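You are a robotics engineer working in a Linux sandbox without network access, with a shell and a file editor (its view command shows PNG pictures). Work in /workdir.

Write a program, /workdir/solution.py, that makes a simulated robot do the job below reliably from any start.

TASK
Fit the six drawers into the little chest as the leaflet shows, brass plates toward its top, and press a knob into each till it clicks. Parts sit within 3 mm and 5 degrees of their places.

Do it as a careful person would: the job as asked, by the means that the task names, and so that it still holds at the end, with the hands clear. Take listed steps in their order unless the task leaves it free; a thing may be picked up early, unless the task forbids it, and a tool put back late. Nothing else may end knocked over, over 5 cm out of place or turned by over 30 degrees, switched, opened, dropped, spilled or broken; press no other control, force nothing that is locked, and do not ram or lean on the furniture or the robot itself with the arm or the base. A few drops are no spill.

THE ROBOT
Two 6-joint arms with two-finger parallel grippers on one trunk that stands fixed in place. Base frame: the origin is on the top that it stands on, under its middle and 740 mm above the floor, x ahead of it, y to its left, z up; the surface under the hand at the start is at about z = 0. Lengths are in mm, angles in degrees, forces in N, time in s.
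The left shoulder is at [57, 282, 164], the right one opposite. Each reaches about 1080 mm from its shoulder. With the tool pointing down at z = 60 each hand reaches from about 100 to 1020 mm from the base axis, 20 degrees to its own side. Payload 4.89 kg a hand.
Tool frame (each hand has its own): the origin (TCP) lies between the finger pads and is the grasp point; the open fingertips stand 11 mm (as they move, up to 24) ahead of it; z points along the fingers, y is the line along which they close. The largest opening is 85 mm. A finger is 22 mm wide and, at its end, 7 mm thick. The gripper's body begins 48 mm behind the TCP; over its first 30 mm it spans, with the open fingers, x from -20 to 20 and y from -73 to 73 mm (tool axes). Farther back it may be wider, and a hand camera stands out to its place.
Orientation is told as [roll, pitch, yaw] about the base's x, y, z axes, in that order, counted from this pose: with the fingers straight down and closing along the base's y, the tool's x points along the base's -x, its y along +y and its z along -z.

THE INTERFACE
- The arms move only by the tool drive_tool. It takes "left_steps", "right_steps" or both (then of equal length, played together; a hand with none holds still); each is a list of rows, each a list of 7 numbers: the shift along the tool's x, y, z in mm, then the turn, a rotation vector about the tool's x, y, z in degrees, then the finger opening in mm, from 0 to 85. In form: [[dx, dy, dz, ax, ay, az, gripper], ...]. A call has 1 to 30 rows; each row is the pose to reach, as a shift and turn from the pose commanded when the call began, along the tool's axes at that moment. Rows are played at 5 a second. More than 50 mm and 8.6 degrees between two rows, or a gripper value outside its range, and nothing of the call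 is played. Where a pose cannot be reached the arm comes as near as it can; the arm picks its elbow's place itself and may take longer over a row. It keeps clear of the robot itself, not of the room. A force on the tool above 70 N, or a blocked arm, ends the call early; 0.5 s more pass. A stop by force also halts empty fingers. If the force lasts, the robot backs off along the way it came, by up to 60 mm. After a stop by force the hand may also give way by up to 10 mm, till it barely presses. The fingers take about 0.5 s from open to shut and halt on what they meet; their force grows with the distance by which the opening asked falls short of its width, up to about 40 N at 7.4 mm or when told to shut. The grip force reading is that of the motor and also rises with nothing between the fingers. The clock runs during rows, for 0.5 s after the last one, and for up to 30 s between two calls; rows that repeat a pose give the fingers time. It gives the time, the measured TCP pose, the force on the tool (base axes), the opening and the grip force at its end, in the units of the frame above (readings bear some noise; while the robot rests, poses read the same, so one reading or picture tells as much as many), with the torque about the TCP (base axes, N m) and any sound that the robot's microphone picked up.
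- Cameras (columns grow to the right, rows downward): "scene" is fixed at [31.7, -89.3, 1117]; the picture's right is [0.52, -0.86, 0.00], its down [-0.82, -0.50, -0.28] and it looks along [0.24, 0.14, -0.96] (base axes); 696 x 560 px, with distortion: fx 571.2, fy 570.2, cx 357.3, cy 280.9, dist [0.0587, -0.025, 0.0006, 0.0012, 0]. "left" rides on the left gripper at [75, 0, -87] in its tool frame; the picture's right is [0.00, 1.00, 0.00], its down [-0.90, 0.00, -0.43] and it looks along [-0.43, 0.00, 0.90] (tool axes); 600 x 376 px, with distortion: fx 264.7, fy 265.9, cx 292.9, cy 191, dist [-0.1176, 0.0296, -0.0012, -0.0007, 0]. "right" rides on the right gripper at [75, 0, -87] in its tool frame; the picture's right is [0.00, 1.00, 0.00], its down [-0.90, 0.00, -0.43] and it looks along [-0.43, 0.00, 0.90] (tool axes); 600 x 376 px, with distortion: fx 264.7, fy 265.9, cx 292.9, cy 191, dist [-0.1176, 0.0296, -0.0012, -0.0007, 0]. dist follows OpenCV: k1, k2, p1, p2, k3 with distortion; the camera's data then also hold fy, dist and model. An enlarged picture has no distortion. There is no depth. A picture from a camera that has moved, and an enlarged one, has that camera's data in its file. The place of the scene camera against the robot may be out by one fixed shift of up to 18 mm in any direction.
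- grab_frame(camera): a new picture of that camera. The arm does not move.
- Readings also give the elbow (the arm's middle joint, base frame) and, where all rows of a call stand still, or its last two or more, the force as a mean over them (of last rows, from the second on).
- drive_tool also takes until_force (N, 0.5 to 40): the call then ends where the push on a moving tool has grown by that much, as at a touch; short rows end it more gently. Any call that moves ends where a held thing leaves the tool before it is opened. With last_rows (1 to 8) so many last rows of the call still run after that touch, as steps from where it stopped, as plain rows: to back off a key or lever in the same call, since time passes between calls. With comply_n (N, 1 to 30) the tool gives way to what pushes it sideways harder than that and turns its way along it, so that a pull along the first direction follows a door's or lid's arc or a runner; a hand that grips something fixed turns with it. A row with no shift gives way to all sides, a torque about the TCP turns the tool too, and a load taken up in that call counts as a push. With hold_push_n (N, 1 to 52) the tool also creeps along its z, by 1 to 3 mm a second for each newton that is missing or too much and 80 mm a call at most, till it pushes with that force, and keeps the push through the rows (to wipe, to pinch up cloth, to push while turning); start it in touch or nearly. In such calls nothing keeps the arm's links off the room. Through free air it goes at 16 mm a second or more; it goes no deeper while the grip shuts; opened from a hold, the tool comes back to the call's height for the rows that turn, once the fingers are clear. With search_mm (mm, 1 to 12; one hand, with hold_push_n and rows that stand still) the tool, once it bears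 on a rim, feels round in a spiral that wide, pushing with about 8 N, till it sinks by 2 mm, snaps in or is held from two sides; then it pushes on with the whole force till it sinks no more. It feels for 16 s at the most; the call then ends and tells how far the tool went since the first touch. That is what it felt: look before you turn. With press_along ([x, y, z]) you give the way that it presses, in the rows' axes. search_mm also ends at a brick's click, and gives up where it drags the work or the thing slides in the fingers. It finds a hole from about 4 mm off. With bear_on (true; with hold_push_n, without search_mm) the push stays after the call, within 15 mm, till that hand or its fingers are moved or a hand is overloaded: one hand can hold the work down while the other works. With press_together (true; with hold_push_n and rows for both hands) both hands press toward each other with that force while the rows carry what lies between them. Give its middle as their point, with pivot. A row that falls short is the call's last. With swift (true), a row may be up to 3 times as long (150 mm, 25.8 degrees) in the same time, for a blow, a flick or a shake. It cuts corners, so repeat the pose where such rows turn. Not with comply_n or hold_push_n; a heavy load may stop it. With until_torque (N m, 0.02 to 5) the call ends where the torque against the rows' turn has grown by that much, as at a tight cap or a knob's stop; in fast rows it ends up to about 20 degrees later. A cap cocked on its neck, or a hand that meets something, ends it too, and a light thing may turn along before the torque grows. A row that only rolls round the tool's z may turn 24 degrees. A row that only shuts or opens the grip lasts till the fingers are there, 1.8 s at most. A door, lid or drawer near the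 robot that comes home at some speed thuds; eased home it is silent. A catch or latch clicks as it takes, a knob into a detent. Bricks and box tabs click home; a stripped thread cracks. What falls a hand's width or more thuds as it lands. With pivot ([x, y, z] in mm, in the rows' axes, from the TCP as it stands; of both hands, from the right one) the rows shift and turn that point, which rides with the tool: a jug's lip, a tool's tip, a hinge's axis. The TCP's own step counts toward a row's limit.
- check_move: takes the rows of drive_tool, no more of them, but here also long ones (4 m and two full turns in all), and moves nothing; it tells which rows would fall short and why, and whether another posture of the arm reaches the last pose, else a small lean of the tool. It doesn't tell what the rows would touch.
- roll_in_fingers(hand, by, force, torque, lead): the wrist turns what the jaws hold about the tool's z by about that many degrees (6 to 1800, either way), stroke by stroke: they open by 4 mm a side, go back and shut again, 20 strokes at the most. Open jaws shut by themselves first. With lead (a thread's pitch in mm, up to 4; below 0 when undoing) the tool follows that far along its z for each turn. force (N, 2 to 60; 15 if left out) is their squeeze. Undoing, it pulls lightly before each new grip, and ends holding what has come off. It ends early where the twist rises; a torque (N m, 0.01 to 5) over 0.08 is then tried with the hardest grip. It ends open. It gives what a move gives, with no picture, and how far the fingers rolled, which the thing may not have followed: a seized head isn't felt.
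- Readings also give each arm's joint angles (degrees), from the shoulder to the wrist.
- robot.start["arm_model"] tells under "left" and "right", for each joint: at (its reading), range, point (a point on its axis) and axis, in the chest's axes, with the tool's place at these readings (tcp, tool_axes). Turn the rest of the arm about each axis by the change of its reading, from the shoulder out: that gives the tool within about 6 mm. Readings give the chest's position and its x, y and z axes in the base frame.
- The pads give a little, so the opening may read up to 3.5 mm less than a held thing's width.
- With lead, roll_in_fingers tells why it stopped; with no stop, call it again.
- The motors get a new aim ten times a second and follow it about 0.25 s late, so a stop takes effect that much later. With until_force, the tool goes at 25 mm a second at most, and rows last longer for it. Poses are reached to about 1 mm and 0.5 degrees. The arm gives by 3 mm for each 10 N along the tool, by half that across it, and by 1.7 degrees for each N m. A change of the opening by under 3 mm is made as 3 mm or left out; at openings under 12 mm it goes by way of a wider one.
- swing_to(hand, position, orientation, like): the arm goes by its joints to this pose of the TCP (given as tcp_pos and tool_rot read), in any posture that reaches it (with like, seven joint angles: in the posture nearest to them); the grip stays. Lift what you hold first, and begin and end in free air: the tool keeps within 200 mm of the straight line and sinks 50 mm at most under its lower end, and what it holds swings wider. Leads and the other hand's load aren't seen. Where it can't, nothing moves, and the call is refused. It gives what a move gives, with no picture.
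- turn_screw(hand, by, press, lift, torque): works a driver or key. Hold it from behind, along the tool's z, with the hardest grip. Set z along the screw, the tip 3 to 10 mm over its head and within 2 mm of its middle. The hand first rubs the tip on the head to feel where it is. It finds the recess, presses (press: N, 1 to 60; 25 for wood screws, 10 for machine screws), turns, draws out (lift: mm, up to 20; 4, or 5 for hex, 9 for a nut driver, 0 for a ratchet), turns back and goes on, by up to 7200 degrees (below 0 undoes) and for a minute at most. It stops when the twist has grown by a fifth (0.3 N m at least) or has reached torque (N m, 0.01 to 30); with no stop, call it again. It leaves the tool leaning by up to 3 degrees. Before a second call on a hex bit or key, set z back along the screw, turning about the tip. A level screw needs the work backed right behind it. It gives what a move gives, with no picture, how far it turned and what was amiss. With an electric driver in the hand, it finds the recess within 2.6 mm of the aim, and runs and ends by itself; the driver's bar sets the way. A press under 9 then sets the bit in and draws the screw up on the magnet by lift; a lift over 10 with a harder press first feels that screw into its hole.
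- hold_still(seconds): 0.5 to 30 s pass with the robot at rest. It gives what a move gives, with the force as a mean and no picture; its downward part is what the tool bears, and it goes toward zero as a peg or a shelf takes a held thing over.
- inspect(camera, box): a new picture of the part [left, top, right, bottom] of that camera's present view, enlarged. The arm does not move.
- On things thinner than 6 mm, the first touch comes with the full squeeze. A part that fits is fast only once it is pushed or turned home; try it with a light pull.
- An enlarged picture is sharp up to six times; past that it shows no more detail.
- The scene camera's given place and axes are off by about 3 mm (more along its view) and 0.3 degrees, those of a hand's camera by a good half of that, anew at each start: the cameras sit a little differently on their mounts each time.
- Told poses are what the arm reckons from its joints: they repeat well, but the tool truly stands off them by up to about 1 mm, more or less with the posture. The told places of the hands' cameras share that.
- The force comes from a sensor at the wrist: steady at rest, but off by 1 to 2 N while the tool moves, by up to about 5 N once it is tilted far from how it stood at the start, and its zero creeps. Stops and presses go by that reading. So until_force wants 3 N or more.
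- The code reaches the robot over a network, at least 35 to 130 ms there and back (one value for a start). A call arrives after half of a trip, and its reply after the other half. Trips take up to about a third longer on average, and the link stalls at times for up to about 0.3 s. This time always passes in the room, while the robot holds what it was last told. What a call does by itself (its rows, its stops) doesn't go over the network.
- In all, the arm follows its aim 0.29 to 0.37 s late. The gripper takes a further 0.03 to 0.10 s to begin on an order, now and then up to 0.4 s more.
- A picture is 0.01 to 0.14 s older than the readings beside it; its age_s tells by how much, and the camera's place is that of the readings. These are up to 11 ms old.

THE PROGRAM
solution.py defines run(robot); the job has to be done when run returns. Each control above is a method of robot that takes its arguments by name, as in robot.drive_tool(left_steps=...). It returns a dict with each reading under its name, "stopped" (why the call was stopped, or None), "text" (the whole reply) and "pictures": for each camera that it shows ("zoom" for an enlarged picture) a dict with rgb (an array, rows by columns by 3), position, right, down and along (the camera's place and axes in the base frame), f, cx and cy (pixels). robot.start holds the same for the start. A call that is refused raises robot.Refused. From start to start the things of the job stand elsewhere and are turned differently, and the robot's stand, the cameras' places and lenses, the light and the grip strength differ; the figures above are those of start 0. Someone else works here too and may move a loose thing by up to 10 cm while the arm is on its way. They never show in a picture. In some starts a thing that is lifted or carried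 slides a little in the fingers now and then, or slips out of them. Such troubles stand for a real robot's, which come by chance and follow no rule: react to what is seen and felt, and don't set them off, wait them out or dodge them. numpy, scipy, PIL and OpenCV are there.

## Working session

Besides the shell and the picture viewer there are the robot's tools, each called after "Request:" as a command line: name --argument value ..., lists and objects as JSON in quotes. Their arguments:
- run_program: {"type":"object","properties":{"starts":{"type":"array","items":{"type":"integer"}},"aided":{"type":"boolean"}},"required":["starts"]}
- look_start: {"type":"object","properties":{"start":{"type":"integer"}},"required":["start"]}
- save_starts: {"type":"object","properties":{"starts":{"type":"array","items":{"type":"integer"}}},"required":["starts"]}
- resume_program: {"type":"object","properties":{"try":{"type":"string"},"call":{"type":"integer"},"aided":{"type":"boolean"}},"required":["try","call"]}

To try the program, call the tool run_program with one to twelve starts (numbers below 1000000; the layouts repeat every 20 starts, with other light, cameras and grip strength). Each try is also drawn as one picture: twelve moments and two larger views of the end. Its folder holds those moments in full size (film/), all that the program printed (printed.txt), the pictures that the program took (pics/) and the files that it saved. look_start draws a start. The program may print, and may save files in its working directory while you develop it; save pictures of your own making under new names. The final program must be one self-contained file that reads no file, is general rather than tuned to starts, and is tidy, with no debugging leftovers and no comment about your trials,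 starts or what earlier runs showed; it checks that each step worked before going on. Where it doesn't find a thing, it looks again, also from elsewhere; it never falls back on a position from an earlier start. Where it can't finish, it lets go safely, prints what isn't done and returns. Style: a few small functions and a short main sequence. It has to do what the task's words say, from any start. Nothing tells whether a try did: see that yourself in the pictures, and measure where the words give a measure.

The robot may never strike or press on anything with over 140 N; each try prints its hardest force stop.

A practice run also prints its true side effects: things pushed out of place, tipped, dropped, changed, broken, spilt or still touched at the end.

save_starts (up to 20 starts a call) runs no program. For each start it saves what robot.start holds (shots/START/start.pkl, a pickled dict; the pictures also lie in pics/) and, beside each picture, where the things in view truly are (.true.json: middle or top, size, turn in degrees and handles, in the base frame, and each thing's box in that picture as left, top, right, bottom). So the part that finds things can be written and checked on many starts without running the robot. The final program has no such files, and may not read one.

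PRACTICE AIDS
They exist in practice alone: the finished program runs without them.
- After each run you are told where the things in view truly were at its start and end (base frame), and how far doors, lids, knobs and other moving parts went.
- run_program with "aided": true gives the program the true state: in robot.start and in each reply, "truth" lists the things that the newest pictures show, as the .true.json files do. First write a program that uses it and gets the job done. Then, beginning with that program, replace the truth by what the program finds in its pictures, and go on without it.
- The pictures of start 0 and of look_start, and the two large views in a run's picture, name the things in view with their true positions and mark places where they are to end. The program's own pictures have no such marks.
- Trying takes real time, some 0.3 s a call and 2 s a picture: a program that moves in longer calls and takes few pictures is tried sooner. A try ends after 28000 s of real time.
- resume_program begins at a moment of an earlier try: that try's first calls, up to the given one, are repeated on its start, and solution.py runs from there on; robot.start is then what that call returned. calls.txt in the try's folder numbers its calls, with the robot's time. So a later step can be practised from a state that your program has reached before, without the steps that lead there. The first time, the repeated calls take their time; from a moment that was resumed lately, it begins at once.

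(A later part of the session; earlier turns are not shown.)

```bash
cd /workdir; ls dev; wc -l dev/p*.py; cat dev/build.sh; cat dev/p5.py
```

```text
aided.py
base0.py
base1.py
build.sh
cols.py
drop.py
ed.py
ev.sh
fake.py
fit1.py
hooks.py
lv.py
meas.py
meas2.py
off.py
p1.py
p2.py
p3.py
p4.py
p5.py
sheet.py
sum.sh
t_edge.py
t_like.py
t_like2.py
t_tone.py
t_tone2.py
tone.py
tplan.py
vsheet.py
  138 dev/p1.py
  235 dev/p2.py
  143 dev/p3.py
  182 dev/p4.py
  677 dev/p5.py
 1375 total
#!/bin/bash
cd /workdir; cat dev/p1.py dev/p2.py dev/p3.py dev/p4.py dev/p5.py dev/hooks.py "$@" > solution.py; python3 -c "import ast;ast.parse(open('solution.py').read())"; python3 -m pyflakes solution.py 2>/dev/null; wc -l solution.py


# ---------------------------------------------------------------- the bench

@dataclass(eq=False)
class Part:
    colour: str
    pose: np.ndarray        # where it rests, or last rested
    clicked: bool = False

    @property
    def shape(self):
        return shape_of(self.colour)

    def pieces(self, pose):
        return [carry(pose, piece) for piece in self.shape.painted + self.shape.bare]


@cache
def part_points(shape):
    return shape.points[::3] if shape is KNOB else np.r_[filled(FRONT, 12), filled(BODY, 14)]


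class Bench:
    """What is known to be where, and the moves and looks that keep clear of it."""

    def __init__(self, robot):
        self.whites = []        # pieces of the chest and the leaflet, for all views
        self.hands = [Hand(robot, side, self.whites) for side in ('left', 'right')]
        self.chest = self.sheet = None
        self.loose, self.fitted = [], []
        self.setbacks = 0       # with the present part
        self.searching = False  # for a drawer, which may then be anywhere
        self.chance = np.random.default_rng(0)

    def obstacles(self, but=None):
        """(pose, piece, margin) of everything that stands on the table."""
        things = [(part.pose, part.shape.points, min(8, 2 * self.setbacks) * (part in self.loose))
                  for part in self.loose + self.fitted if part is not but]
        if self.chest is not None:
            things += [(self.chest, piece, 0) for piece in FIXTURES + [OVER_CHEST] * self.searching]
        if self.sheet is not None:
            things += [(self.sheet, SHEET, 0), (level(self.sheet), WALL, 0)]
        return things

    def clearance(self, points, but=None):
        gap = points[:, 2].min()
        for pose, piece, margin in self.obstacles(but):
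            local = (points - pose[:3, 3]) @ pose[:3, :3]
            gap = min(gap, np.maximum(piece.min(axis=0) - local, local - piece.max(axis=0)).max(axis=1).min() - margin)
        return gap

    def lacks(self, colour):
        return sum(part.colour == colour for part in self.loose + self.fitted) < (6 if colour == 'knob' else 1)

    def nearest_hands(self, point):
        return sorted(self.hands, key=lambda hand: norm(point[:2] - hand.base))

    def take(self, hand):
        """Gets the other hand out of this one's way."""
        for other in self.hands:
            if other is not hand:
                self.park(other)
        return hand

    def park(self, hand):
        if norm(hand.aim[:3, 3] - hand.rest[:3, 3]) > 10:
            self.travel(hand, hand.rest, OPEN)

    def route(self, hand, stops, load=None, held=None):
        """Up, across at the lowest height that is clear, and down. It bends round the arm's own base."""
        across = stops[:1]
        for start, goal in pairwise(stops):
            nearest = min(hand.path(start, [goal], 40), key=hand.radius)
            if hand.radius(nearest) < min(240, hand.radius(start) - 5, hand.radius(goal) - 5):
                away = carry(nearest, WRIST)[:2] - hand.base
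                across.append(shift(*away * (280 / norm(away) - 1)) @ nearest)
            across.append(goal)
        for height in np.arange(min(stop[2, 3] for stop in stops) if load else 205, 400, 15):
            way = [shift(z=max(0, height - pose[2, 3])) @ pose for pose in across]
            poses = way[:1] + hand.path(way[0], way[1:], 25, 15)
            points = [hand.points(pose, OPEN if load is None else 60) for pose in poses]
            points += [carry(pose @ held, part_points(load.shape)) for pose in poses if load]
            if self.clearance(np.concatenate(points), load) > 12:
                break
        return way + stops[-1:]

    def travel(self, hand, goal, opening=None):
        """Goes straight to the goal if the arm can; else it turns last, turns first or goes by way of its rest."""
        detours = [], [placed_at(hand.aim, goal[:3, 3])], [placed_at(goal, hand.aim[:3, 3])], [hand.rest]
        ways = (self.route(hand, [hand.aim, *detour, goal], hand.load, hand.held) for detour in detours)
        way = next(filter(hand.reaches, ways), None)
        if way is None:
            raise Setback('the arm cannot get there')
        if opening is not None and hand.aim[2, 3] < 150:
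            hand.move(way.pop(0))
        hand.grip = hand.grip if opening is None else opening
        hand.move(*way)

    def views(self, hand, point, distance, half, stances):
        """Views of the point from those stances (yaw, lean) that can be reached and that differ."""
        ways = []
        for stance in stances:
            poses = (hand.facing(point, distance + more, *stance) for more in (0, 40, 80))
            pose = next((pose for pose in poses if self.clearance(hand.points(pose, OPEN)) > 25), None)
            if pose is None or hand.radius(pose) < 200 or any((pose @ hand.mount)[:3, 2] @ way > 0.94 for way in ways):
                continue
            if self.take(hand).reaches(self.route(hand, [hand.aim, pose]) + self.route(hand, [pose, hand.rest])):
                self.travel(hand, pose, OPEN)
                ways.append((pose @ hand.mount)[:3, 2])
                yield hand.view(point, half)

    def overview(self, hand):
        """Two pictures of this hand's half of the table."""
        self.travel(self.take(hand), hand.lookout, OPEN)
        return [hand.picture(box) for box in ([0, 20, 330, 228], [270, 20, 600, 228])]

    def surveys(self):
        """Pictures of the whole table at first, then closer ones of one area after another."""
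        yield [view for hand in self.hands[::-1] for view in self.overview(hand)]
        stances = [(0, 15), (0, 35), (60, 35), (-60, 35), (0, 55), (0, 0)]
        for rank, x, y in product((0, 1), (330, 110, 500), (0, -270, 270, -540, 540, 760)):
            point = np.array([x, y, 30.0])
            yield list(islice(self.views(self.nearest_hands(point)[rank], point, 340, 150, stances), 1))


def find_chest(bench):
    """Finds the chest, and sets each camera's colours and mount by looking at it from three sides."""
    for hand in bench.hands:
        hand.move(placed_at(hand.aim, [*hand.aim[:2, 3], 400]))
    seen = []
    for hand in bench.hands:
        views = bench.overview(hand)
        hand.cast = colour_cast(views)
        seen += [replace(view, cast=hand.cast) for view in views]
    for views in chain([seen], bench.surveys()):
        rough = spot_chest(views)
        note('rough chest', rough)
        if rough is not None and all(calibrate(bench, hand, rough) for hand in bench.hands[::-1]):
            bench.whites += [carry(bench.chest, piece) for piece in FIXTURES[1:]]
            return [replace(view) for view in seen]
    raise Setback('the chest was not found')


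def calibrate(bench, hand, rough):
    stances = [(0, 25), (85, 0), (-85, 0), (0, 0), (60, 40), (-60, 40)]
    views = list(islice(bench.views(hand, rough[:3, 3], 240, 100, stances), 3))
    if len(views) < 2:
        return False
    rough, _, _ = refine_chest(views[:1], rough, CELLS, [5, 5, 0, 0, 0, 3] + [0] * 6, (8, 4, 2))
    chest, error, share = refine_chest(views, rough, CELLS, (4, 4, 0.3, 0, 0, 2, 3, 3, 3, 0.3, 0.3, 0.3), (7, 4, 2, 1, 1))
    note('calibrate', hand.side, chest, error, share)
    if share < 0.7:
        return False
    hand.mount_error = hand.mount_error @ error
    bench.chest = chest if bench.chest is None else chest @ step(six_of(inv(chest) @ bench.chest) / 2)
    return True


def read_leaflet(bench):
    """The drawers' colours in the order of CELLS. The leaflet stands beyond the board."""
    foot = np.array([carry(bench.chest, BOARD)[:, 0].max() + 17, bench.chest[1, 3], 0])
    sheet = shift(*foot) @ turn(y=-SHEET_SLOPE) @ shift(x=100)
    for distance, y in product((400, 330), (-130, 0, -260, 130)):
        plane = sheet @ shift(y=y)
        for hand in bench.nearest_hands(plane[:3, 3]):
            for view in bench.views(hand, plane[:3, 3], distance, 0.38 * distance, [(0, -15), (-20 * hand.sign, 5)]):
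                if panel := read_panel(view, plane):
                    bench.sheet = placed_at(sheet, view.at_height(view.project(panel[1]), PANEL_Z))
                    bench.whites.append(carry(bench.sheet, SHEET))
                    note('leaflet', panel[0], bench.sheet)
                    return panel[0]
    raise Setback('the leaflet could not be read')


def sightings(bench, views, colour):
    """(view, pixel, point) of patches that may be such a part, on the board or the chest; the likeliest first."""
    heights, whole, least = ((30, 105), 320, 0.25) if colour == 'knob' else ((65, 135), 2900, 0.08)
    rated = []
    for view in views:
        on_sheet = view.covered([carry(bench.sheet, SHEET)])
        for (pixel, area), height in product(view.blobs(colour), heights):
            point = view.at_height(pixel, height)
            share = area / view.scale(point) ** 2 / whole
            printed = on_sheet[int(pixel[1]), int(pixel[0])] and carry(inv(bench.sheet), point)[2] < 3
            over_chest = all(abs(carry(inv(bench.chest), point)[:2]) < (75, 105))
            if least < share < 2.5 and point[0] < bench.sheet[0, 3] + 120 and not printed and (height < RIM_Z or over_chest):
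                rated.append((min(share, 1 / share) + 0.3 * (height > RIM_Z), view, pixel, point))
    return [entry[1:] for entry in sorted(rated, key=lambda entry: -entry[0])]


def settled(bench, colour, pose):
    """The pose made exact where the part rests on a flat side; a knob's y axis is made level."""
    if colour != 'knob':
        return level(pose) if tilt(pose) < 4 else pose
    holes = [bench.chest @ slot for slot in SLOTS] + [part.pose @ KNOB_IN_DRAWER for part in bench.fitted]
    if tilt(pose) < 25 and any(norm(hole[:3, 3] - pose[:3, 3]) < 5 for hole in holes):
        return shift(*pose[:3, 3])
    slant = 180 if abs(tilt(pose) - 90) > 75 else 90 if abs(tilt(pose) - 90) < 10 else tilt(pose)
    return shift(*pose[:3, 3]) @ turn(z=bearing(pose[:, 2])) @ turn(y=slant)


def examine(bench, colour, point):
    """Looks at a place from several sides; the pose of the part of this colour there, or None."""
    stances = [(65, 0), (-65, 0), (0, 48), (0, 25), (0, -5), (70, 45), (-70, 45), (140, 0), (-140, 0), (0, 70)]
    distance, half = (200, 70) if colour == 'knob' else (240, 95)
    views, best, bench.searching = [], (None, 0.55), colour != 'knob'
    for view in islice(chain(*(bench.views(hand, point, distance, half, stances)
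                               for hand in bench.nearest_hands(point))), 4):
        views.append(view)
        if len(views) > 1:
            pose, fit = solve_pose(views[-3:], colour, point)
            note('examine', colour, point, len(views), pose, fit)
            best = (pose, fit) if fit > best[1] - 0.05 else best
            if fit > (0.72 if colour == 'knob' else 0.8) and (len(views) > 2 or tilt(pose) < 4) or len(views) > 2 and fit == 0:
                break
    bench.searching = False
    return None if best[0] is None else settled(bench, colour, best[0])


def new_parts(bench, views, colour, ruled_out):
    """The parts of this colour that these views show and that aren't known yet."""
    looks = 0
    for view, pixel, point in sightings(bench, views, colour):
        def shows(place, within):
            return norm(view.project(place) - pixel) < within * view.scale(place)

        known = [part.pose[:3, 3] for part in bench.loose + bench.fitted if part.colour == colour]
        if (not bench.lacks(colour) or looks > 2 or any(shows(place, 15) for place in known)
                or any(norm(place - point) < 25 for place in ruled_out)):
            continue
        slots = [bench.chest @ slot for slot in SLOTS if colour == 'knob']
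        pose = next((slot for slot in slots if shows(slot[:3, 3], 8)), None)
        if pose is None:
            pose, looks = examine(bench, colour, point), looks + 1
        if pose is None or any(norm(pose[:3, 3] - place) < 12 for place in known):
            ruled_out.append(point)
        else:
            yield Part(colour, pose)


def find_parts(bench, first_views=()):
    """Learns afresh where the loose parts are. Tells whether all were found."""
    former, bench.loose = [part for part in bench.loose if part.shape is DRAWER], []
    ruled_out = {colour: [] for colour in [*PAINTS, 'knob']}
    for views in chain([first_views] if first_views else [], bench.surveys()):
        for part in former:
            cuts = [view.around(part.pose[:3, 3], 1.4 * DRAWER.size) for view in views]
            if bench.lacks(part.colour) and any(overlap([cut], part.colour, part.pose) > 0.8 for cut in cuts):
                bench.loose.append(part)
        for colour, places in ruled_out.items():
            for part in new_parts(bench, views, colour, places):
                bench.loose.append(part)
        note('found', [part.colour for part in bench.loose])
        if not any(map(bench.lacks, ruled_out)):
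            return True
    return False


# ---------------------------------------------------------------- choosing a grip

@dataclass(eq=False)
class Grip:
    pose: np.ndarray    # of the tool, in the part's frame
    width: float
    lean: float         # against the part's axis
    cost: float


@cache
def grips(shape):
    # where on the part, how far the fingertips go beyond, offset toward the camera, widths by yaw, leans, cost
    front, head = {0: 57, 90: 51, 180: 57, 270: 51}, dict.fromkeys(range(0, 360, 30), 20)
    kinds = ([(shift(z=-5), 9, 0, front, range(-110, 111, 5), 0),
              (shift(z=-5), 3.5, 0, front, range(-30, 31, 5), 40),
              (shift(z=-58), 8, 0, {0: 51, 180: 51}, range(90, 271, 5), 40),
              (shift(z=-36) @ turn(x=90), 0, 0, {0: 72, 180: 72}, range(0, 360, 10), 60)] if shape is DRAWER else
             [(shift(), 7.5, 0, head, range(0, 360, 5), 0),
              (shift(), 5, 4, head, range(0, 360, 5), 10),
              (shift(), 5, -4, head, range(45, 320, 5), 10),
              (shift(), 3.5, 5.5, head, range(45, 320, 5), 30),
              (shift(), 3.5, -5.5, head, range(45, 320, 5), 30),
              (shift(z=-7.5) @ turn(x=90), 4, 0, {0: 28, 180: 28}, range(0, 360, 10), 60)])
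    return [Grip(pose, width, np.copysign(round(tilt(pose @ DOWN)), wrap(lean)), cost)
            for place, depth, offset, widths, leans, cost in kinds for yaw, width in widths.items() for lean in leans
< truncated lines 325-405 >
...n options if cost < np.inf
                  and release_height(bench, hand, part, goals[index][1] @ grip.pose, grip.width) <= drop
                  and can_pick(hand, grip) and leads_on(index))
        for hand, grip, goal in islice(likely, 40):
            if can_carry(bench, hand, part, pose, grip, goal):
                yield hand, grip, goal


def plan(bench, part, home):
    """The next move as (part, hand, grip, goal): of this part, or else of one that is in its way."""
    for move in moves(bench, part, part.pose, stages(bench, part, home)):
        return part, *move
    for other in sorted(bench.loose, key=lambda other: norm(other.pose[:3, 3] - part.pose[:3, 3])):
        if other is not part and norm(other.pose[:3, 3] - part.pose[:3, 3]) < 140:
            for move in moves(bench, other, other.pose, stages(bench, other, home)[1:]):
                return other, *move
    return None


def sweeps(bench, part):
    """(hand, first pose, last pose) of strokes of the shut fingers that push the part to where it can be gripped."""
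    points = carry(part.pose, part.shape.points)
    middle = (points.min(axis=0) + points.max(axis=0)) / 2
    for length, yaw in product((40, 80, 160, 240), bench.chance.permutation(range(0, 360, 30))):
        frame = placed_at(bench.chest @ turn(z=yaw), middle)
        way, behind = frame[:3, 0], carry(inv(frame), points)[:, 0].min() - 19
        track = np.concatenate([points + along * way for along in range(0, length + 1, 10)])
        moved = shift(*length * way) @ part.pose
        if bench.clearance(track, part) < min(0, bench.clearance(points, part)) - 1:
            continue
        if not any(picks(bench, part, moved, (-180, 180), [moved])):
            continue
        for z, y, lean, side in product((-3, 2, 6), (0, 4, -4), (0, 25, -25, 50, -50), (90, -90)):
            first = frame @ tool((behind, y, z), side, lean) @ shift(z=-fingertip(0))
            last = shift(*(length + 10) * way) @ first
            for hand in bench.nearest_hands(middle):
                poses = [first] + hand.path(first, [last], 20)
                if (all(strain(hand, pose) < np.inf and bench.clearance(hand.points(pose, 0), part) > 1 for pose in poses)
                        and bench.take(hand).reaches(bench.route(hand, [hand.aim, first]) + bench.route(hand, [last, hand.rest]))):
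                    yield hand, first, last


def release_height(bench, hand, part, pose, width):
    """How far above this tool pose the fingers have room to let go."""
    points = hand.points(pose, width + 7)
    return next((rise for rise in (0, 3, 6, 9, 12, 16, 18) if bench.clearance(points + (0, 0, rise), part) > 1.4), 99)


def drawn_out(part, pose):
    """The first lift from this pose, which runs along the part's axis in case it is in a cell or a hole."""
    way = pose[:3, 2] if tilt(pose) < 45 else np.array([0, 0, 1])
    return shift(*way * (15 if part.shape is KNOB else 65))


# ---------------------------------------------------------------- handling

def pick_up(bench, hand, part, grip):
    bench.travel(hand, part.pose @ grip.pose @ shift(z=-50), min(OPEN, grip.width + 12))
    view = hand.view(part.pose[:3, 3], 15 + 1.3 * part.shape.size)
    lean = 0.3 if tilt(part.pose) < 1 else 3
    pose, share = refine([view], part.colour, part.pose, (2, 2, 0.7, lean, lean, 3))
    note('hover', part.colour, six_of(inv(part.pose) @ pose), share)
    if share < 0.4 or norm(pose[:3, 3] - part.pose[:3, 3]) > 5:
        raise Setback('a part is not where it was')
    grasp = placed_at(part.pose, pose[:3, 3]) @ grip.pose if part.shape.round else pose @ grip.pose
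    hand.move(grasp @ shift(z=-32))
    hand.feel_to(grasp, 6, 4)
    x, _, z = carry(inv(hand.pose), grasp[:3, 3])
    if z > 3.5:
        raise Setback('the fingers met something on the way in')
    hand.jaws(0)
    if abs(hand.opening - grip.width) > 4:
        raise Setback('the fingers did not close on the part')
    hand.load, hand.held = part, shift(x, 0, z) @ inv(grip.pose)
    hand.move(drawn_out(part, part.pose) @ grasp)


def measure_load(hand, view=None):
    """Finds anew how the part sits in the fingers, between which it can slide and swing."""
    part, guess = hand.load, hand.pose @ hand.held
    view = view or hand.view(carry(guess, (0, 0, -0.5 * part.shape.size)), 1.6 * part.shape.size)
    spread, pitches = ((0.5, 0.5, 4, 0, 0, 0), [0]) if part.shape is KNOB else ((3, 1, 3, 1, 3, 1), [0, 12, -12, 25, -25])
    axes = level(hand.pose)
    best = guess, 0.45
    for pitch, slide in product(pitches, (0, -5, 5)):
        frame = placed_at(axes, carry(guess, (0, 0, part.shape.middle)))
        start = frame @ shift(z=slide) @ turn(y=pitch) @ inv(frame) @ guess
        pose, share = refine([view], part.colour, start, spread, (5, 2.5, 1.5, 1), True, axes)
        best = (pose, share) if share > best[1] + 0.03 else best
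        if best[1] > 0.92:
            break
    note('load', part.colour, six_of(inv(guess) @ best[0]), best[1], pitch, slide)
    hand.held = inv(hand.pose) @ best[0]


def let_go(hand):
    part, hand.load = hand.load, None
    part.pose = hand.pose @ hand.held
    hand.jaws(min(OPEN, hand.opening + 7))
    hand.move(hand.aim @ shift(z=-55))


def set_down(bench, hand, goal):
    bench.travel(hand, shift(z=15) @ goal @ inv(hand.held))
    measure_load(hand)
    hand.move(shift(z=10) @ goal @ inv(hand.held))
    hand.feel_to(shift(z=-1) @ goal @ inv(hand.held), 4)
    let_go(hand)


def look_past_load(bench, hand, goal, rise, back, target, half):
    """Holds the part above and beside its goal; a view of the target, with the part masked out."""
    above = shift(z=rise) @ goal @ inv(hand.held)
    bench.travel(hand, shift(*-back * level(above)[:3, 0]) @ above)
    view = hand.view(target, half)
    measure_load(hand, view if hand.load.shape is KNOB else None)
    return replace(view, blockers=view.blockers + hand.load.pieces(hand.pose @ hand.held))


def pecks(hand, pitch):
    """Shifts to try until a part enters, most of them along the pads, where its place is least sure."""
    offsets = (0, 0), (1, 0), (-1, 0), (0, 1), (0, -1), (2, 0), (-2, 0), (3, 0), (-3, 0)
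    return [shift(*level(hand.aim)[:3, :2] @ offset * pitch) for offset in offsets]


def insert_drawer(bench, hand, cell):
    home = bench.chest @ cell @ DRAWER_IN_CELL
    view = look_past_load(bench, hand, home, 82, 60, (bench.chest @ cell)[:3, 3], 45)
    view = replace(view, blockers=view.blockers + [carry(part.pose, FRONT) for part in bench.fitted])
    seen, _, share = refine_chest([view], bench.chest @ cell, [np.eye(4)], [2, 2, 0.3, 0, 0, 1] + [0] * 6)
    note('cell', six_of(inv(bench.chest @ cell) @ seen), share)
    home = seen @ DRAWER_IN_CELL if share > 0.5 else home
    for peck in pecks(hand, 1.5):
        hand.move(shift(z=78) @ peck @ home @ inv(hand.held))
        measure_load(hand)
        seat = peck @ home @ inv(hand.held)
        hand.move(shift(z=68) @ seat)
        note('aimed', six_of(inv(home) @ hand.pose @ hand.held), carry(inv(home) @ hand.pose @ hand.held, (0, 0, -72)))
        hand.feel_to(shift(z=52) @ seat, 6)
        if hand.pose[2, 3] < seat[2, 3] + 56:
            hand.feel_to(shift(z=release_height(bench, hand, hand.load, seat, hand.opening)) @ seat, 15, 10)
            return let_go(hand)
        note('RIM', hand.pose[2, 3] - seat[2, 3])
    raise Setback('a drawer would not enter its cell')


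def insert_knob(bench, hand, goal, drawer):
    view = look_past_load(bench, hand, goal, 26, 16, drawer.pose[:3, 3] + (0, 0, 12), 42)
    knobs = [carry(part.pose, HEAD) for part in bench.fitted if part.shape is KNOB]
    seen, share = refine([replace(view, blockers=view.blockers + knobs)], drawer.colour, drawer.pose,
                         (1.5, 1.5, 0.3, 0, 0, 1), (3, 1.5, 1))
    note('hole', six_of(inv(drawer.pose) @ seen), share)
    goal = placed_at(goal, ((seen if share > 0.4 else drawer.pose) @ KNOB_IN_DRAWER)[:3, 3])
    seat = goal @ inv(hand.held)
    in_hole = seat[2, 3] + 4.5      # the tool's height; on the drawer's face it is 8 above the seat
    for peck in pecks(hand, 4)[:3]:
        hand.move(shift(z=16) @ peck @ seat)
        hand.feel_to(shift(z=-3) @ peck @ seat, 4, 1.5)
        note('peck', hand.pose[2, 3] - seat[2, 3], six_of(inv(seat) @ hand.pose))
        in_hole = max(in_hole, hand.pose[2, 3] - 3.5)
        if hand.pose[2, 3] > in_hole:
            hand.drive([hand.aim] * 3, hold_push_n=12, search_mm=4, press_along=(-hand.aim[2, :3]).tolist())
            hand.load.clicked = 'heard: snap' in hand.report
            note('searched', hand.pose[2, 3] - seat[2, 3], six_of(inv(seat) @ hand.pose))
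        if hand.pose[2, 3] < in_hole:
            hand.held = inv(hand.pose) @ shift(z=2) @ goal
            if tilt(seat @ DOWN) < 22:      # a more slanted arm would give way sideways
                hand.load.clicked |= hand.feel_to(shift(z=-22) @ hand.aim, 26)[1]
                note('pressed', hand.load.clicked, six_of(inv(seat) @ hand.pose))
            return let_go(hand)
        note('FACE', hand.pose[2, 3] - seat[2, 3])
        hand.move(shift(z=16) @ peck @ seat)
    raise Setback('a knob would not enter its hole')


def seen_at(hand, part, home):
    """The pose of a part that was just let go at its home, or None if it isn't there."""
    view = hand.view(home[:3, 3], 10 + 1.2 * part.shape.size)
    spread = (1, 1, 2, 1, 1, 0) if part.shape is KNOB else (1, 1, 2, 0.3, 0.3, 1)
    pose, share = refine([view], part.colour, home, spread, (3, 1.5, 1))
    note('seen', part.colour, six_of(inv(home) @ pose), share)
    return pose if share > (0.5 if part.shape is KNOB else 0.7) else None


def has_entered(part, home):
    off = six_of(inv(home) @ part.pose)
    if part.shape is KNOB:
        return norm(off[:2]) < 3 and abs(off[2]) < 5 and tilt(part.pose) < 20
    return norm(off[:2]) < 4 and off[2] < 55 and norm(off[3:]) < 5


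def is_home(part, home):
    return has_entered(part, home) and (part.clicked if part.shape is KNOB else part.pose[2, 3] < home[2, 3] + 2.6)


def push_home(bench, part, home):
    """Presses on a part that stands in its cell or hole with the tips of the shut fingers."""
    hand = bench.take(bench.nearest_hands(home[:3, 3])[0])
    top, force = part.shape.points[:, 2].max(), 35 if part.shape is KNOB else 20
    touch = tool(part.pose[:3, 3] + (0, 0, top + fingertip(0)), hand.heading(tool(home[:3, 3])))
    bench.travel(hand, shift(z=6) @ touch, 0)
    firm, click = hand.feel_to(shift(z=home[2, 3] - part.pose[2, 3] - force / 2) @ touch, force, 3)
    note('PUSHED', firm, click, hand.pose[2, 3] - touch[2, 3])
    part.clicked = click or firm and abs(hand.pose[2, 3] - top - fingertip(0) - home[2, 3]) < 1.2
    hand.move(shift(z=55) @ touch)
    hand.jaws(50)
    return hand


def push_clear(bench, part):
    for hand, first, last in islice(sweeps(bench, part), 1):
        note('ROLL', hand.side, first, last)
        bench.travel(hand, shift(z=30) @ first, 0)
        hand.feel_to(first, 5, 4)
        hand.feel_to(shift(z=max(0, hand.pose[2, 3] - first[2, 3])) @ last, 10, 10)
        hand.move(shift(z=40) @ hand.aim)


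def bring(bench, part, home, insert):
    """Makes one move that gets the part nearer to its home. Returns the hand that did it."""
    move = plan(bench, part, home)
    if move is None:
        push_clear(bench, part)
        raise Setback('a part could not be gripped where it lay')
    part, hand, grip, goal = move
    note('plan', part.colour, hand.side, grip.width, grip.lean, grip.cost, part.pose @ grip.pose, goal @ grip.pose, goal)
    pick_up(bench, hand, part, grip)
    if norm(goal[:3, 3] - home[:3, 3]) < 1:
        insert(hand, goal)
    else:
        set_down(bench, hand, goal)
    return hand


def make_safe(bench):
    """Puts back what is held and draws the hands up."""
    for hand in bench.hands:
        with suppress(Setback):
            if hand.load:
                set_down(bench, hand, hand.load.pose)
        with suppress(Setback):
            if hand.aim[2, 3] < 200 and not hand.load:
                hand.jaws(min(OPEN, max(hand.grip, hand.opening + 7)))
                hand.move(hand.aim @ shift(z=-40))


def advance(bench, part, home, insert):
    """Takes one step with the part and looks at what has become of it."""
    hand = push_home(bench, part, home) if has_entered(part, home) else bring(bench, part, home, insert)
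    if part.clicked:
        part.pose = home
        return
    pose = seen_at(hand, part, home) if has_entered(part, home) else None
    pose = examine(bench, part.colour, part.pose[:3, 3]) if pose is None else pose
    if pose is None:
        raise Setback('a part is not where it was let go')
    part.pose = pose


def fit(bench, colour, home, insert):
    """Gets a part of this colour home, whatever befalls it on the way. Returns it, or None."""
    bench.setbacks = 0
    for _ in range(24):
        parts = sorted((part for part in bench.loose if part.colour == colour),
                       key=lambda part: (not has_entered(part, home), part.pose[2, 3] < RIM_Z, part.pose[1, 3]))
        part = parts[bench.setbacks // 6 % len(parts)] if parts else None
        try:
            if part is None:
                raise Setback('a part is missing')
            advance(bench, part, home, insert)
            if is_home(part, home):
                part.pose = level(placed_at(part.pose, [*part.pose[:2, 3], home[2, 3]]))
                bench.loose.remove(part)
                bench.fitted.append(part)
                return part
        except Setback as setback:
            note('SETBACK', colour, setback)
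            bench.setbacks += 1
            make_safe(bench)
            bench.loose = [other for other in bench.loose if other is not part]
            with suppress(Setback):
                if not find_parts(bench) and part is None or bench.setbacks > 11:
                    break
    return None


def assemble(bench):
    first_views = find_chest(bench)
    colours = read_leaflet(bench)
    find_parts(bench, first_views)
    drawers = []
    for colour, cell in zip(colours, CELLS):
        drawer = fit(bench, colour, bench.chest @ cell @ DRAWER_IN_CELL, lambda hand, _: insert_drawer(bench, hand, cell))
        if drawer:
            drawers.append(drawer)
        else:
            print(f'Not done: the {colour} drawer is not in its cell.')
    for drawer in sorted(drawers, key=lambda part: part.pose[1, 3]):
        if not fit(bench, 'knob', drawer.pose @ KNOB_IN_DRAWER, lambda hand, goal: insert_knob(bench, hand, goal, drawer)):
            print(f'Not done: the {drawer.colour} drawer has no knob.')


def run(robot):
    bench = Bench(robot)
    try:
        assemble(bench)
    except (Setback, robot.Refused) as trouble:
        print(f'Not done: the chest is not assembled, as {trouble}.')
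    make_safe(bench)
    for hand in bench.hands:
        with suppress(Setback):
            bench.travel(hand, hand.lookout, OPEN)
```

```bash
cd /workdir; cat dev/p1.py dev/p4.py dev/hooks.py
```

```text
"""Fit six drawers into the little chest as its leaflet shows and press a knob into each.

Lengths are in mm and angles in degrees; poses are 4x4 matrices in the base frame.
"""
from contextlib import suppress
from dataclasses import dataclass, replace
from functools import cache, cached_property
from itertools import chain, islice, pairwise, permutations, product

import cv2
import numpy as np
from numpy.linalg import inv, norm
from scipy.ndimage import gaussian_filter1d
from scipy.optimize import least_squares
from scipy.spatial.transform import Rotation


# ---------------------------------------------------------------- poses

def shift(x=0, y=0, z=0):
    pose = np.eye(4)
    pose[:3, 3] = x, y, z
    return pose


def turn(x=0, y=0, z=0):
    """The pose of a rotation vector."""
    pose = np.eye(4)
    pose[:3, :3] = cv2.Rodrigues(np.radians([x, y, z], dtype=float))[0]
    return pose


def step(six):
    return shift(*six[:3]) @ turn(*six[3:])


def six_of(pose):
    return np.r_[pose[:3, 3], Rotation.from_matrix(pose[:3, :3]).as_rotvec(degrees=True)]


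def carry(pose, points):
    return np.asarray(points, float) @ pose[:3, :3].T + pose[:3, 3]


def placed_at(pose, point):
    return shift(*(point - pose[:3, 3])) @ pose


def level(pose):
    return shift(*pose[:3, 3]) @ turn(z=bearing(pose[:, 0]))


def bearing(vector):
    return np.degrees(np.arctan2(vector[1], vector[0]))


def tilt(pose):
    return np.degrees(np.arccos(np.clip(pose[2, 2], -1, 1)))


def wrap(angle):
    return (angle + 180) % 360 - 180


DOWN = np.diag([-1.0, 1, -1, 1])


def tool(point, yaw=0, lean=0):
    """A tool pose; a positive lean raises the camera's side."""
    return shift(*point) @ turn(z=yaw) @ turn(y=lean) @ DOWN


# ---------------------------------------------------------------- the kit

def block(xs, ys, zs):
    return np.array(list(product(xs, ys, zs)), float)


def lathe(*rings):
    """Points on circles (height, radius) about the z axis."""
    angles = np.radians(np.arange(0, 360, 12))
    return np.array([(r * np.cos(a), r * np.sin(a), z) for z, r in rings for a in angles])


@dataclass(eq=False)
class Shape:
    """A part as convex pieces. In its place, its z points out of the chest and its x to the chest's top."""
    painted: list       # the pieces in the part's colour
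    marks: list         # other colours on its front
    bare: list          # plain wood behind the painted pieces
    middle: float       # z of the middle of the paint
    size: float         # how far the paint reaches from there
    round: bool

    @cached_property
    def points(self):
        return np.concatenate(self.painted + self.bare)


HOLE = lathe((0, 3.35))
BRASS = block((13.5, 20.5), (-12, 12), [0.5])
FRONT = block((-25.5, 25.5), (-28.5, 28.5), (-10, 0))
FACE = FRONT[FRONT[:, 2] == 0]
BODY = block((-22.6, 22.6), (-25.5, 25.5), (-72, -10))
WALLS = [BODY[BODY[:, 0] < 0], BODY[BODY[:, 1] < 0], BODY[BODY[:, 1] > 0], BODY[BODY[:, 2] < -10]]
DRAWER = Shape([FRONT], [HOLE, BRASS], WALLS, middle=-5, size=39, round=False)

HEAD = lathe((-8.3, 4.7), (-4.4, 10), (3.8, 10), (5.5, 8), (6.7, 3.5))
COLLAR = lathe((-14, 6.85), (-11.8, 6.85), (-8.3, 4.7))
PEG = lathe((-21.7, 2), (-20.5, 3), (-14, 3))
KNOB = Shape([HEAD, COLLAR], [], [PEG], middle=-1.5, size=14, round=True)

# The chest's frame lies in the middle of its rim; the board and the racks are fixed to it.
RIM_Z, BOARD_Z = 86, 15
CELL = block((-23.25, 23.25), (-26.25, 26.25), [0])
CELLS = [shift(x, y) for x in (-26.75, 26.75) for y in (0, 59.5, -59.5)]       # the lower row first
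DRAWER_IN_CELL, KNOB_IN_DRAWER = shift(z=10), shift(z=14)
SLOTS = [shift(-34.5, side * y, -45) for side in (-1, 1) for y in (200, 270, 340)]
OVER_CHEST = block((-57, 57), (-93, 93), (0, 90))       # where a dropped drawer may stand
BOARD = block((-100, 251), (-430, 430), (-86, -71))
FIXTURES = [BOARD,
            block((-57, 57), (-93, 93), (-71, 0)),          # carcass
            block((57, 66), (-99, 99), (-71, 6)),           # cornice
            block((-77, -57), (-85, 85), (-71, -2)),        # feet
            block((-38, 38), (-104, 104), (-71, -52)),      # cradle
            block((-70, 76), (-58, 58), (-71, -52)),
            block((-53, -16), (182, 358), (-71, -59)),      # racks
            block((-53, -16), (-358, -182), (-71, -59))]

# The leaflet's frame lies in the middle of its view from above, with x up the sheet.
SHEET = block((-70, 232), (-78, 350), (-10, 2))
WALL = block((165, 600), (-2000, 2000), (-100, 2000))      # behind it
SHEET_SLOPE, PANEL_Z = 63, 61

# Colours as (log red/green, log blue/green), with grey at zero.
PAINTS = dict(blue=(-0.32, 0.30), purple=(0.26, 0.34), pink=(0.36, 0.04),
              red=(0.81, -0.08), yellow=(0.24, -0.88), green=(-0.16, -0.39))
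TINTS = dict(PAINTS, knob=(0.42, -0.21), wood=(0.27, -0.38))


# ---------------------------------------------------------------- the hands

OPEN = 85
WRIST = (0, 0, -242)        # where the last two joints' axes cross


class Setback(Exception):
    """A step didn't go as planned."""


def fingertip(opening):
    return np.sqrt(57 ** 2 - (opening / 2 - 6.2) ** 2) - 33


def finger_pieces(opening):
    tip, pieces = fingertip(opening), []
    for side in (-1, 1):
        def ys(inner, outer):
            return side * (opening / 2 + inner), side * (opening / 2 + outer)

        linkage = block((-20, 20), ys(0, 28), (-60, tip - 42))
        linkage[::2, 1] = side * np.tile((10, 60 + 0.15 * opening), 2)
        pieces += [block((-8, 8), ys(0, 7.5), (tip - 3, tip)), block((-11, 11), ys(0, 7.5), (tip - 38, tip - 3)),
                   block((-8, 8), ys(7.5, 15), (tip - 42, tip - 7)), linkage]
    return pieces


def filled(piece, spacing):
    """Points all through a piece with eight corners."""
    points = piece.reshape(2, 2, 2, 3)
    for axis in range(3):
        first, last = np.split(points, 2, axis)
        shares = np.linspace(0, 1, 2 + int(norm(last - first, axis=3).max() / spacing))
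        points = np.concatenate([first + share * (last - first) for share in shares], axis)
    return points.reshape(-1, 3)


@cache
def hand_points(opening):
    fingers = [filled(piece, 10 if piece[:, 2].min() < -50 else 7) for piece in finger_pieces(opening)]
    palm, camera = block((-20, 20), (-73, 73), (-78, -58)), block((45, 102), (-26, 26), (-118, -74))
    trunk = lathe(*((z, 46) for z in range(-78, -310, -25)))[::2]
    return np.concatenate(fingers + [filled(palm, 20), filled(camera, 14), trunk])


def camera_of(picture):
    pose = shift(*picture['position'])
    pose[:3, :3] = Rotation.from_matrix(np.c_[picture['right'], picture['down'], picture['along']]).as_matrix()
    return pose


class Hand:
    def __init__(self, robot, side, whites):
        self.robot, self.side, self.sign = robot, side, 1 if side == 'left' else -1
        self.base = np.array(robot.start['arm_model'][side]['point'][0][:2])
        self.rest = tool([*(self.base + (356, 275 * self.sign)), 320])
        self.lookout = tool([385, 25 + 305 * self.sign, 420], lean=10)
        self.read(robot.start)
        self.aim, self.landings, self.grip = self.pose, 0, OPEN     # the commanded pose and opening
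        self.lens = robot.start['pictures'][side]
        self.mount = inv(self.pose) @ camera_of(self.lens)
        self.mount_error, self.cast, self.whites = np.eye(4), np.zeros(2), whites
        self.load = self.held = None        # the part in the fingers and its pose in the tool's frame

    def read(self, reply):
        self.pose = shift(*reply[self.side + '_tcp_pos'])
        self.pose[:3, :3] = Rotation.from_euler('xyz', reply[self.side + '_tool_rot'], degrees=True).as_matrix()
        self.pose = self.pose @ DOWN
        self.opening, self.report = reply[self.side + '_opening'], reply['text']
        self.wrench = np.r_[reply[self.side + '_ft_force'], reply[self.side + '_ft_torque']]

    def radius(self, pose):
        return norm(carry(pose, WRIST)[:2] - self.base)

    def heading(self, pose):
        """The way the arm points with the tool at this pose; the wrist is set off to one side."""
        offset = np.degrees(np.arcsin(134 / max(134, self.radius(pose))))
        return bearing(carry(pose, WRIST)[:2] - self.base) + self.sign * offset

    def yaw(self, pose):
        """The tool's yaw, counted so that the last joint is within half a turn of its middle."""
        _, _, z, w = Rotation.from_matrix((pose @ DOWN)[:3, :3]).as_quat()
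        return self.heading(pose) + wrap(np.degrees(2 * np.arctan2(z, w)) - self.heading(pose))

    def points(self, pose, opening):
        """Points of the hand and of the wrist's joints."""
        sideways = turn(z=self.heading(pose))[:3, 1]
        outward = np.cross(sideways, -pose[:3, 2])
        joint = carry(pose, WRIST) - 100 * outward / norm(outward)
        housing = lathe(*((self.sign * z, 52) for z in range(-60, 190, 40)))[::3]
        housing = carry(shift(*joint) @ turn(z=self.heading(pose)) @ turn(x=-90), housing)
        return np.r_[carry(pose, hand_points(round(opening))), housing]

    def path(self, start, goals, stride, swing=8.3):
        """Poses through the goals, at most a stride and a swing apart."""
        def numbers(pose):
            return np.r_[pose[:3, 3], self.yaw(pose), six_of(turn(z=-self.yaw(pose)) @ pose @ DOWN)[3:]]

        poses = []
        for first, last in pairwise(map(numbers, [start, *goals])):
            way = last - first
            count = int(max(norm(way[:3]) / stride, (abs(way[3]) + norm(way[4:])) / swing)) + 1
            poses += [shift(*at[:3]) @ turn(z=at[3]) @ turn(*at[4:]) @ DOWN
                      for at in np.linspace(first, last, count + 1)[1:]]
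        return poses

    def rows(self, poses):
        rows = [six_of(inv(self.aim) @ pose) for pose in poses]
        for before, row in pairwise(rows):
            if norm(row[3:] - before[3:]) > 180:        # the turn goes on beyond half a turn
                row[3:] *= 1 - 360 / norm(row[3:])
        return {self.side + '_steps': [[*row.tolist(), float(self.grip)] for row in rows]}

    def reaches(self, goals):
        poses = max((self.path(self.aim, goals, 2000, swing) for swing in (25, 50, 100)), key=lambda poses: len(poses) <= 30)
        try:
            return 'every row is in reach' in self.robot.check_move(**self.rows(poses))
        except self.robot.Refused:
            return False

    def drive(self, poses, **feel):
        """Plays the poses; tells whether a touch ended the call. Any other stop is a setback."""
        try:
            reply = self.robot.drive_tool(**self.rows(poses), **feel)
        except self.robot.Refused as refusal:
            raise Setback(refusal) from None
        self.read(reply)
        note_drive(self, poses, reply, feel)
        error = six_of(inv(poses[-1]) @ self.pose)
        if reply['stopped'] or 'hold_push_n' in feel or norm(error[:3]) > 2.5:
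            self.aim, self.landings = poses[-1] if 'until_force' in feel and not reply['stopped'] else self.pose, 0
        else:       # the commanded pose isn't told, so it is kept as a running mean of the landings
            self.landings = min(self.landings + 1, 6)
            self.aim = poses[-1] @ step(error / self.landings)
        if self.load and (self.opening < 10 or 'left the tool' in self.report):
            self.load = None
            raise Setback('a part slipped out of the fingers')
        if not feel and (reply['stopped'] or norm(error) > 6):
            raise Setback(reply['stopped'] or 'the arm fell short')
        return bool(reply['stopped'])

    def move(self, *goals):
        poses = self.path(self.aim, goals, 30 if self.load else 45) + [goals[-1]]
        for first in range(0, len(poses), 21):
            self.drive(poses[first:first + 21])

    def feel_to(self, goal, force, stride=2):
        """Moves slowly toward the goal until it meets that force; tells whether it did and whether it clicked."""
        touched, report = self.drive(self.path(self.aim, [goal], stride), until_force=force), self.report
        if norm(self.aim[:3, 3] - self.pose[:3, 3]) > 2.5:
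            self.move(self.pose)
        return touched, 'heard: snap' in report

    def jaws(self, opening):
        self.grip = opening
        self.drive([self.aim])

    def facing(self, point, distance, yaw, lean):
        """A tool pose from which the camera looks at the point; the yaw is counted from the way to it."""
        pose = tool((0, 0, 0), bearing(point[:2] - self.base) + yaw, lean)
        return shift(*(point - carry(pose @ self.mount, (0, 0, distance)))) @ pose

    def picture(self, box):
        picture = self.robot.inspect(camera=self.side, box=[int(edge) for edge in box])['pictures']['zoom']
        view = View(np.float32(picture['rgb']), camera_of(picture) @ self.mount_error, picture['f'],
                    np.array([picture['cx'], picture['cy']]), self.cast,
                    [carry(self.pose, piece) for piece in finger_pieces(self.opening)], self.whites)
        note_view(self, view)
        return view

    def view(self, point, half):
        """An enlarged picture that shows at least `half` mm all round the point."""
        local = carry(inv(self.pose @ self.mount), point)
        lens = self.lens
        matrix = np.array([[lens['f'], 0, lens['cx']], [0, lens['fy'], lens['cy']], [0, 0, 1]])
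        pixel = cv2.projectPoints(local[None], np.zeros(3), np.zeros(3), matrix, np.array(lens['dist']))[0].ravel()
        middle = np.array(lens['rgb'].shape[1::-1]) / 2
        extent = middle * np.clip(half * lens['f'] / local[2] / middle[1], 1 / 6, 1)
        pixel = np.clip(pixel, extent, 2 * middle - extent)
        return self.picture([*(pixel - extent), *(pixel + extent)])


# ================================================================ development hooks
import pickle, time, traceback
VIEWS = []
CAP = 1500


def fmt(x):
    if isinstance(x, np.ndarray) and x.shape == (4, 4):
        if x[2, 2] < -0.3:
            return '<%s yaw %.0f tilt %.0f>' % (fmt(x[:3, 3]), bearing(x[:, 1]) - 90, tilt(x @ DOWN)) + ('' if tilt(x @ DOWN) < 1 else 'v')
        return '<%s>' % fmt(six_of(x)) if tilt(x) < 8 else '<%s tilt %.0f to %.0f xz %.2f>' % (fmt(x[:3, 3]), tilt(x), bearing(x[:, 2]), x[2, 0])
    if isinstance(x, (np.ndarray, list, tuple)):
        return '[' + ' '.join(fmt(v) for v in x) + ']'
    if isinstance(x, (float, np.floating)):
        return ('%.2f' if abs(x) < 1 else '%.1f') % x
    return str(x)


def note(*a):
    with open('log.txt', 'a') as f:
        print('#', *map(fmt, a), 'v%d' % (len(VIEWS) - 1), file=f)


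def note_drive(hand, poses, reply, feel):
    if reply['clock'] > CAP:
        raise RuntimeError('time cap')
    extra = [l for l in reply['text'].split('\n') if not l.startswith(('left_', 'right_', 'chest ', 'clock', hand.side + ' joints'))]
    with open('log.txt', 'a') as f:
        print(' ', hand.side[0], reply['clock'], fmt(hand.pose), 'err', fmt(hand.pose[:3, 3] - poses[-1][:3, 3]), 'F', fmt(hand.wrench[:3]), 'o', hand.opening,
              *(['feel'] if feel else []), extra or '', file=f)


def note_view(hand, view):
    VIEWS.append(dict(jpg=cv2.imencode('.png', np.uint8(view.rgb))[1], camera=view.camera, focal=view.focal, centre=view.centre, cast=view.cast,
                      blockers=view.blockers, tool=hand.pose, side=hand.side, held=hand.held if hand.load else None, opening=hand.opening))


real_run = run


def run(robot):
    t0 = time.process_time()
    try:
        real_run(robot)
    except RuntimeError as e:
        print(e)
    except Exception:
        print(traceback.format_exc()[-900:])
    finally:
        pickle.dump(VIEWS, open('views.pkl', 'wb'))
        lines = open('log.txt').read().split('\n')
        print('cpu %.0f' % (time.process_time() - t0), 'setbacks', sum(l.startswith('# SETBACK') for l in lines))
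```

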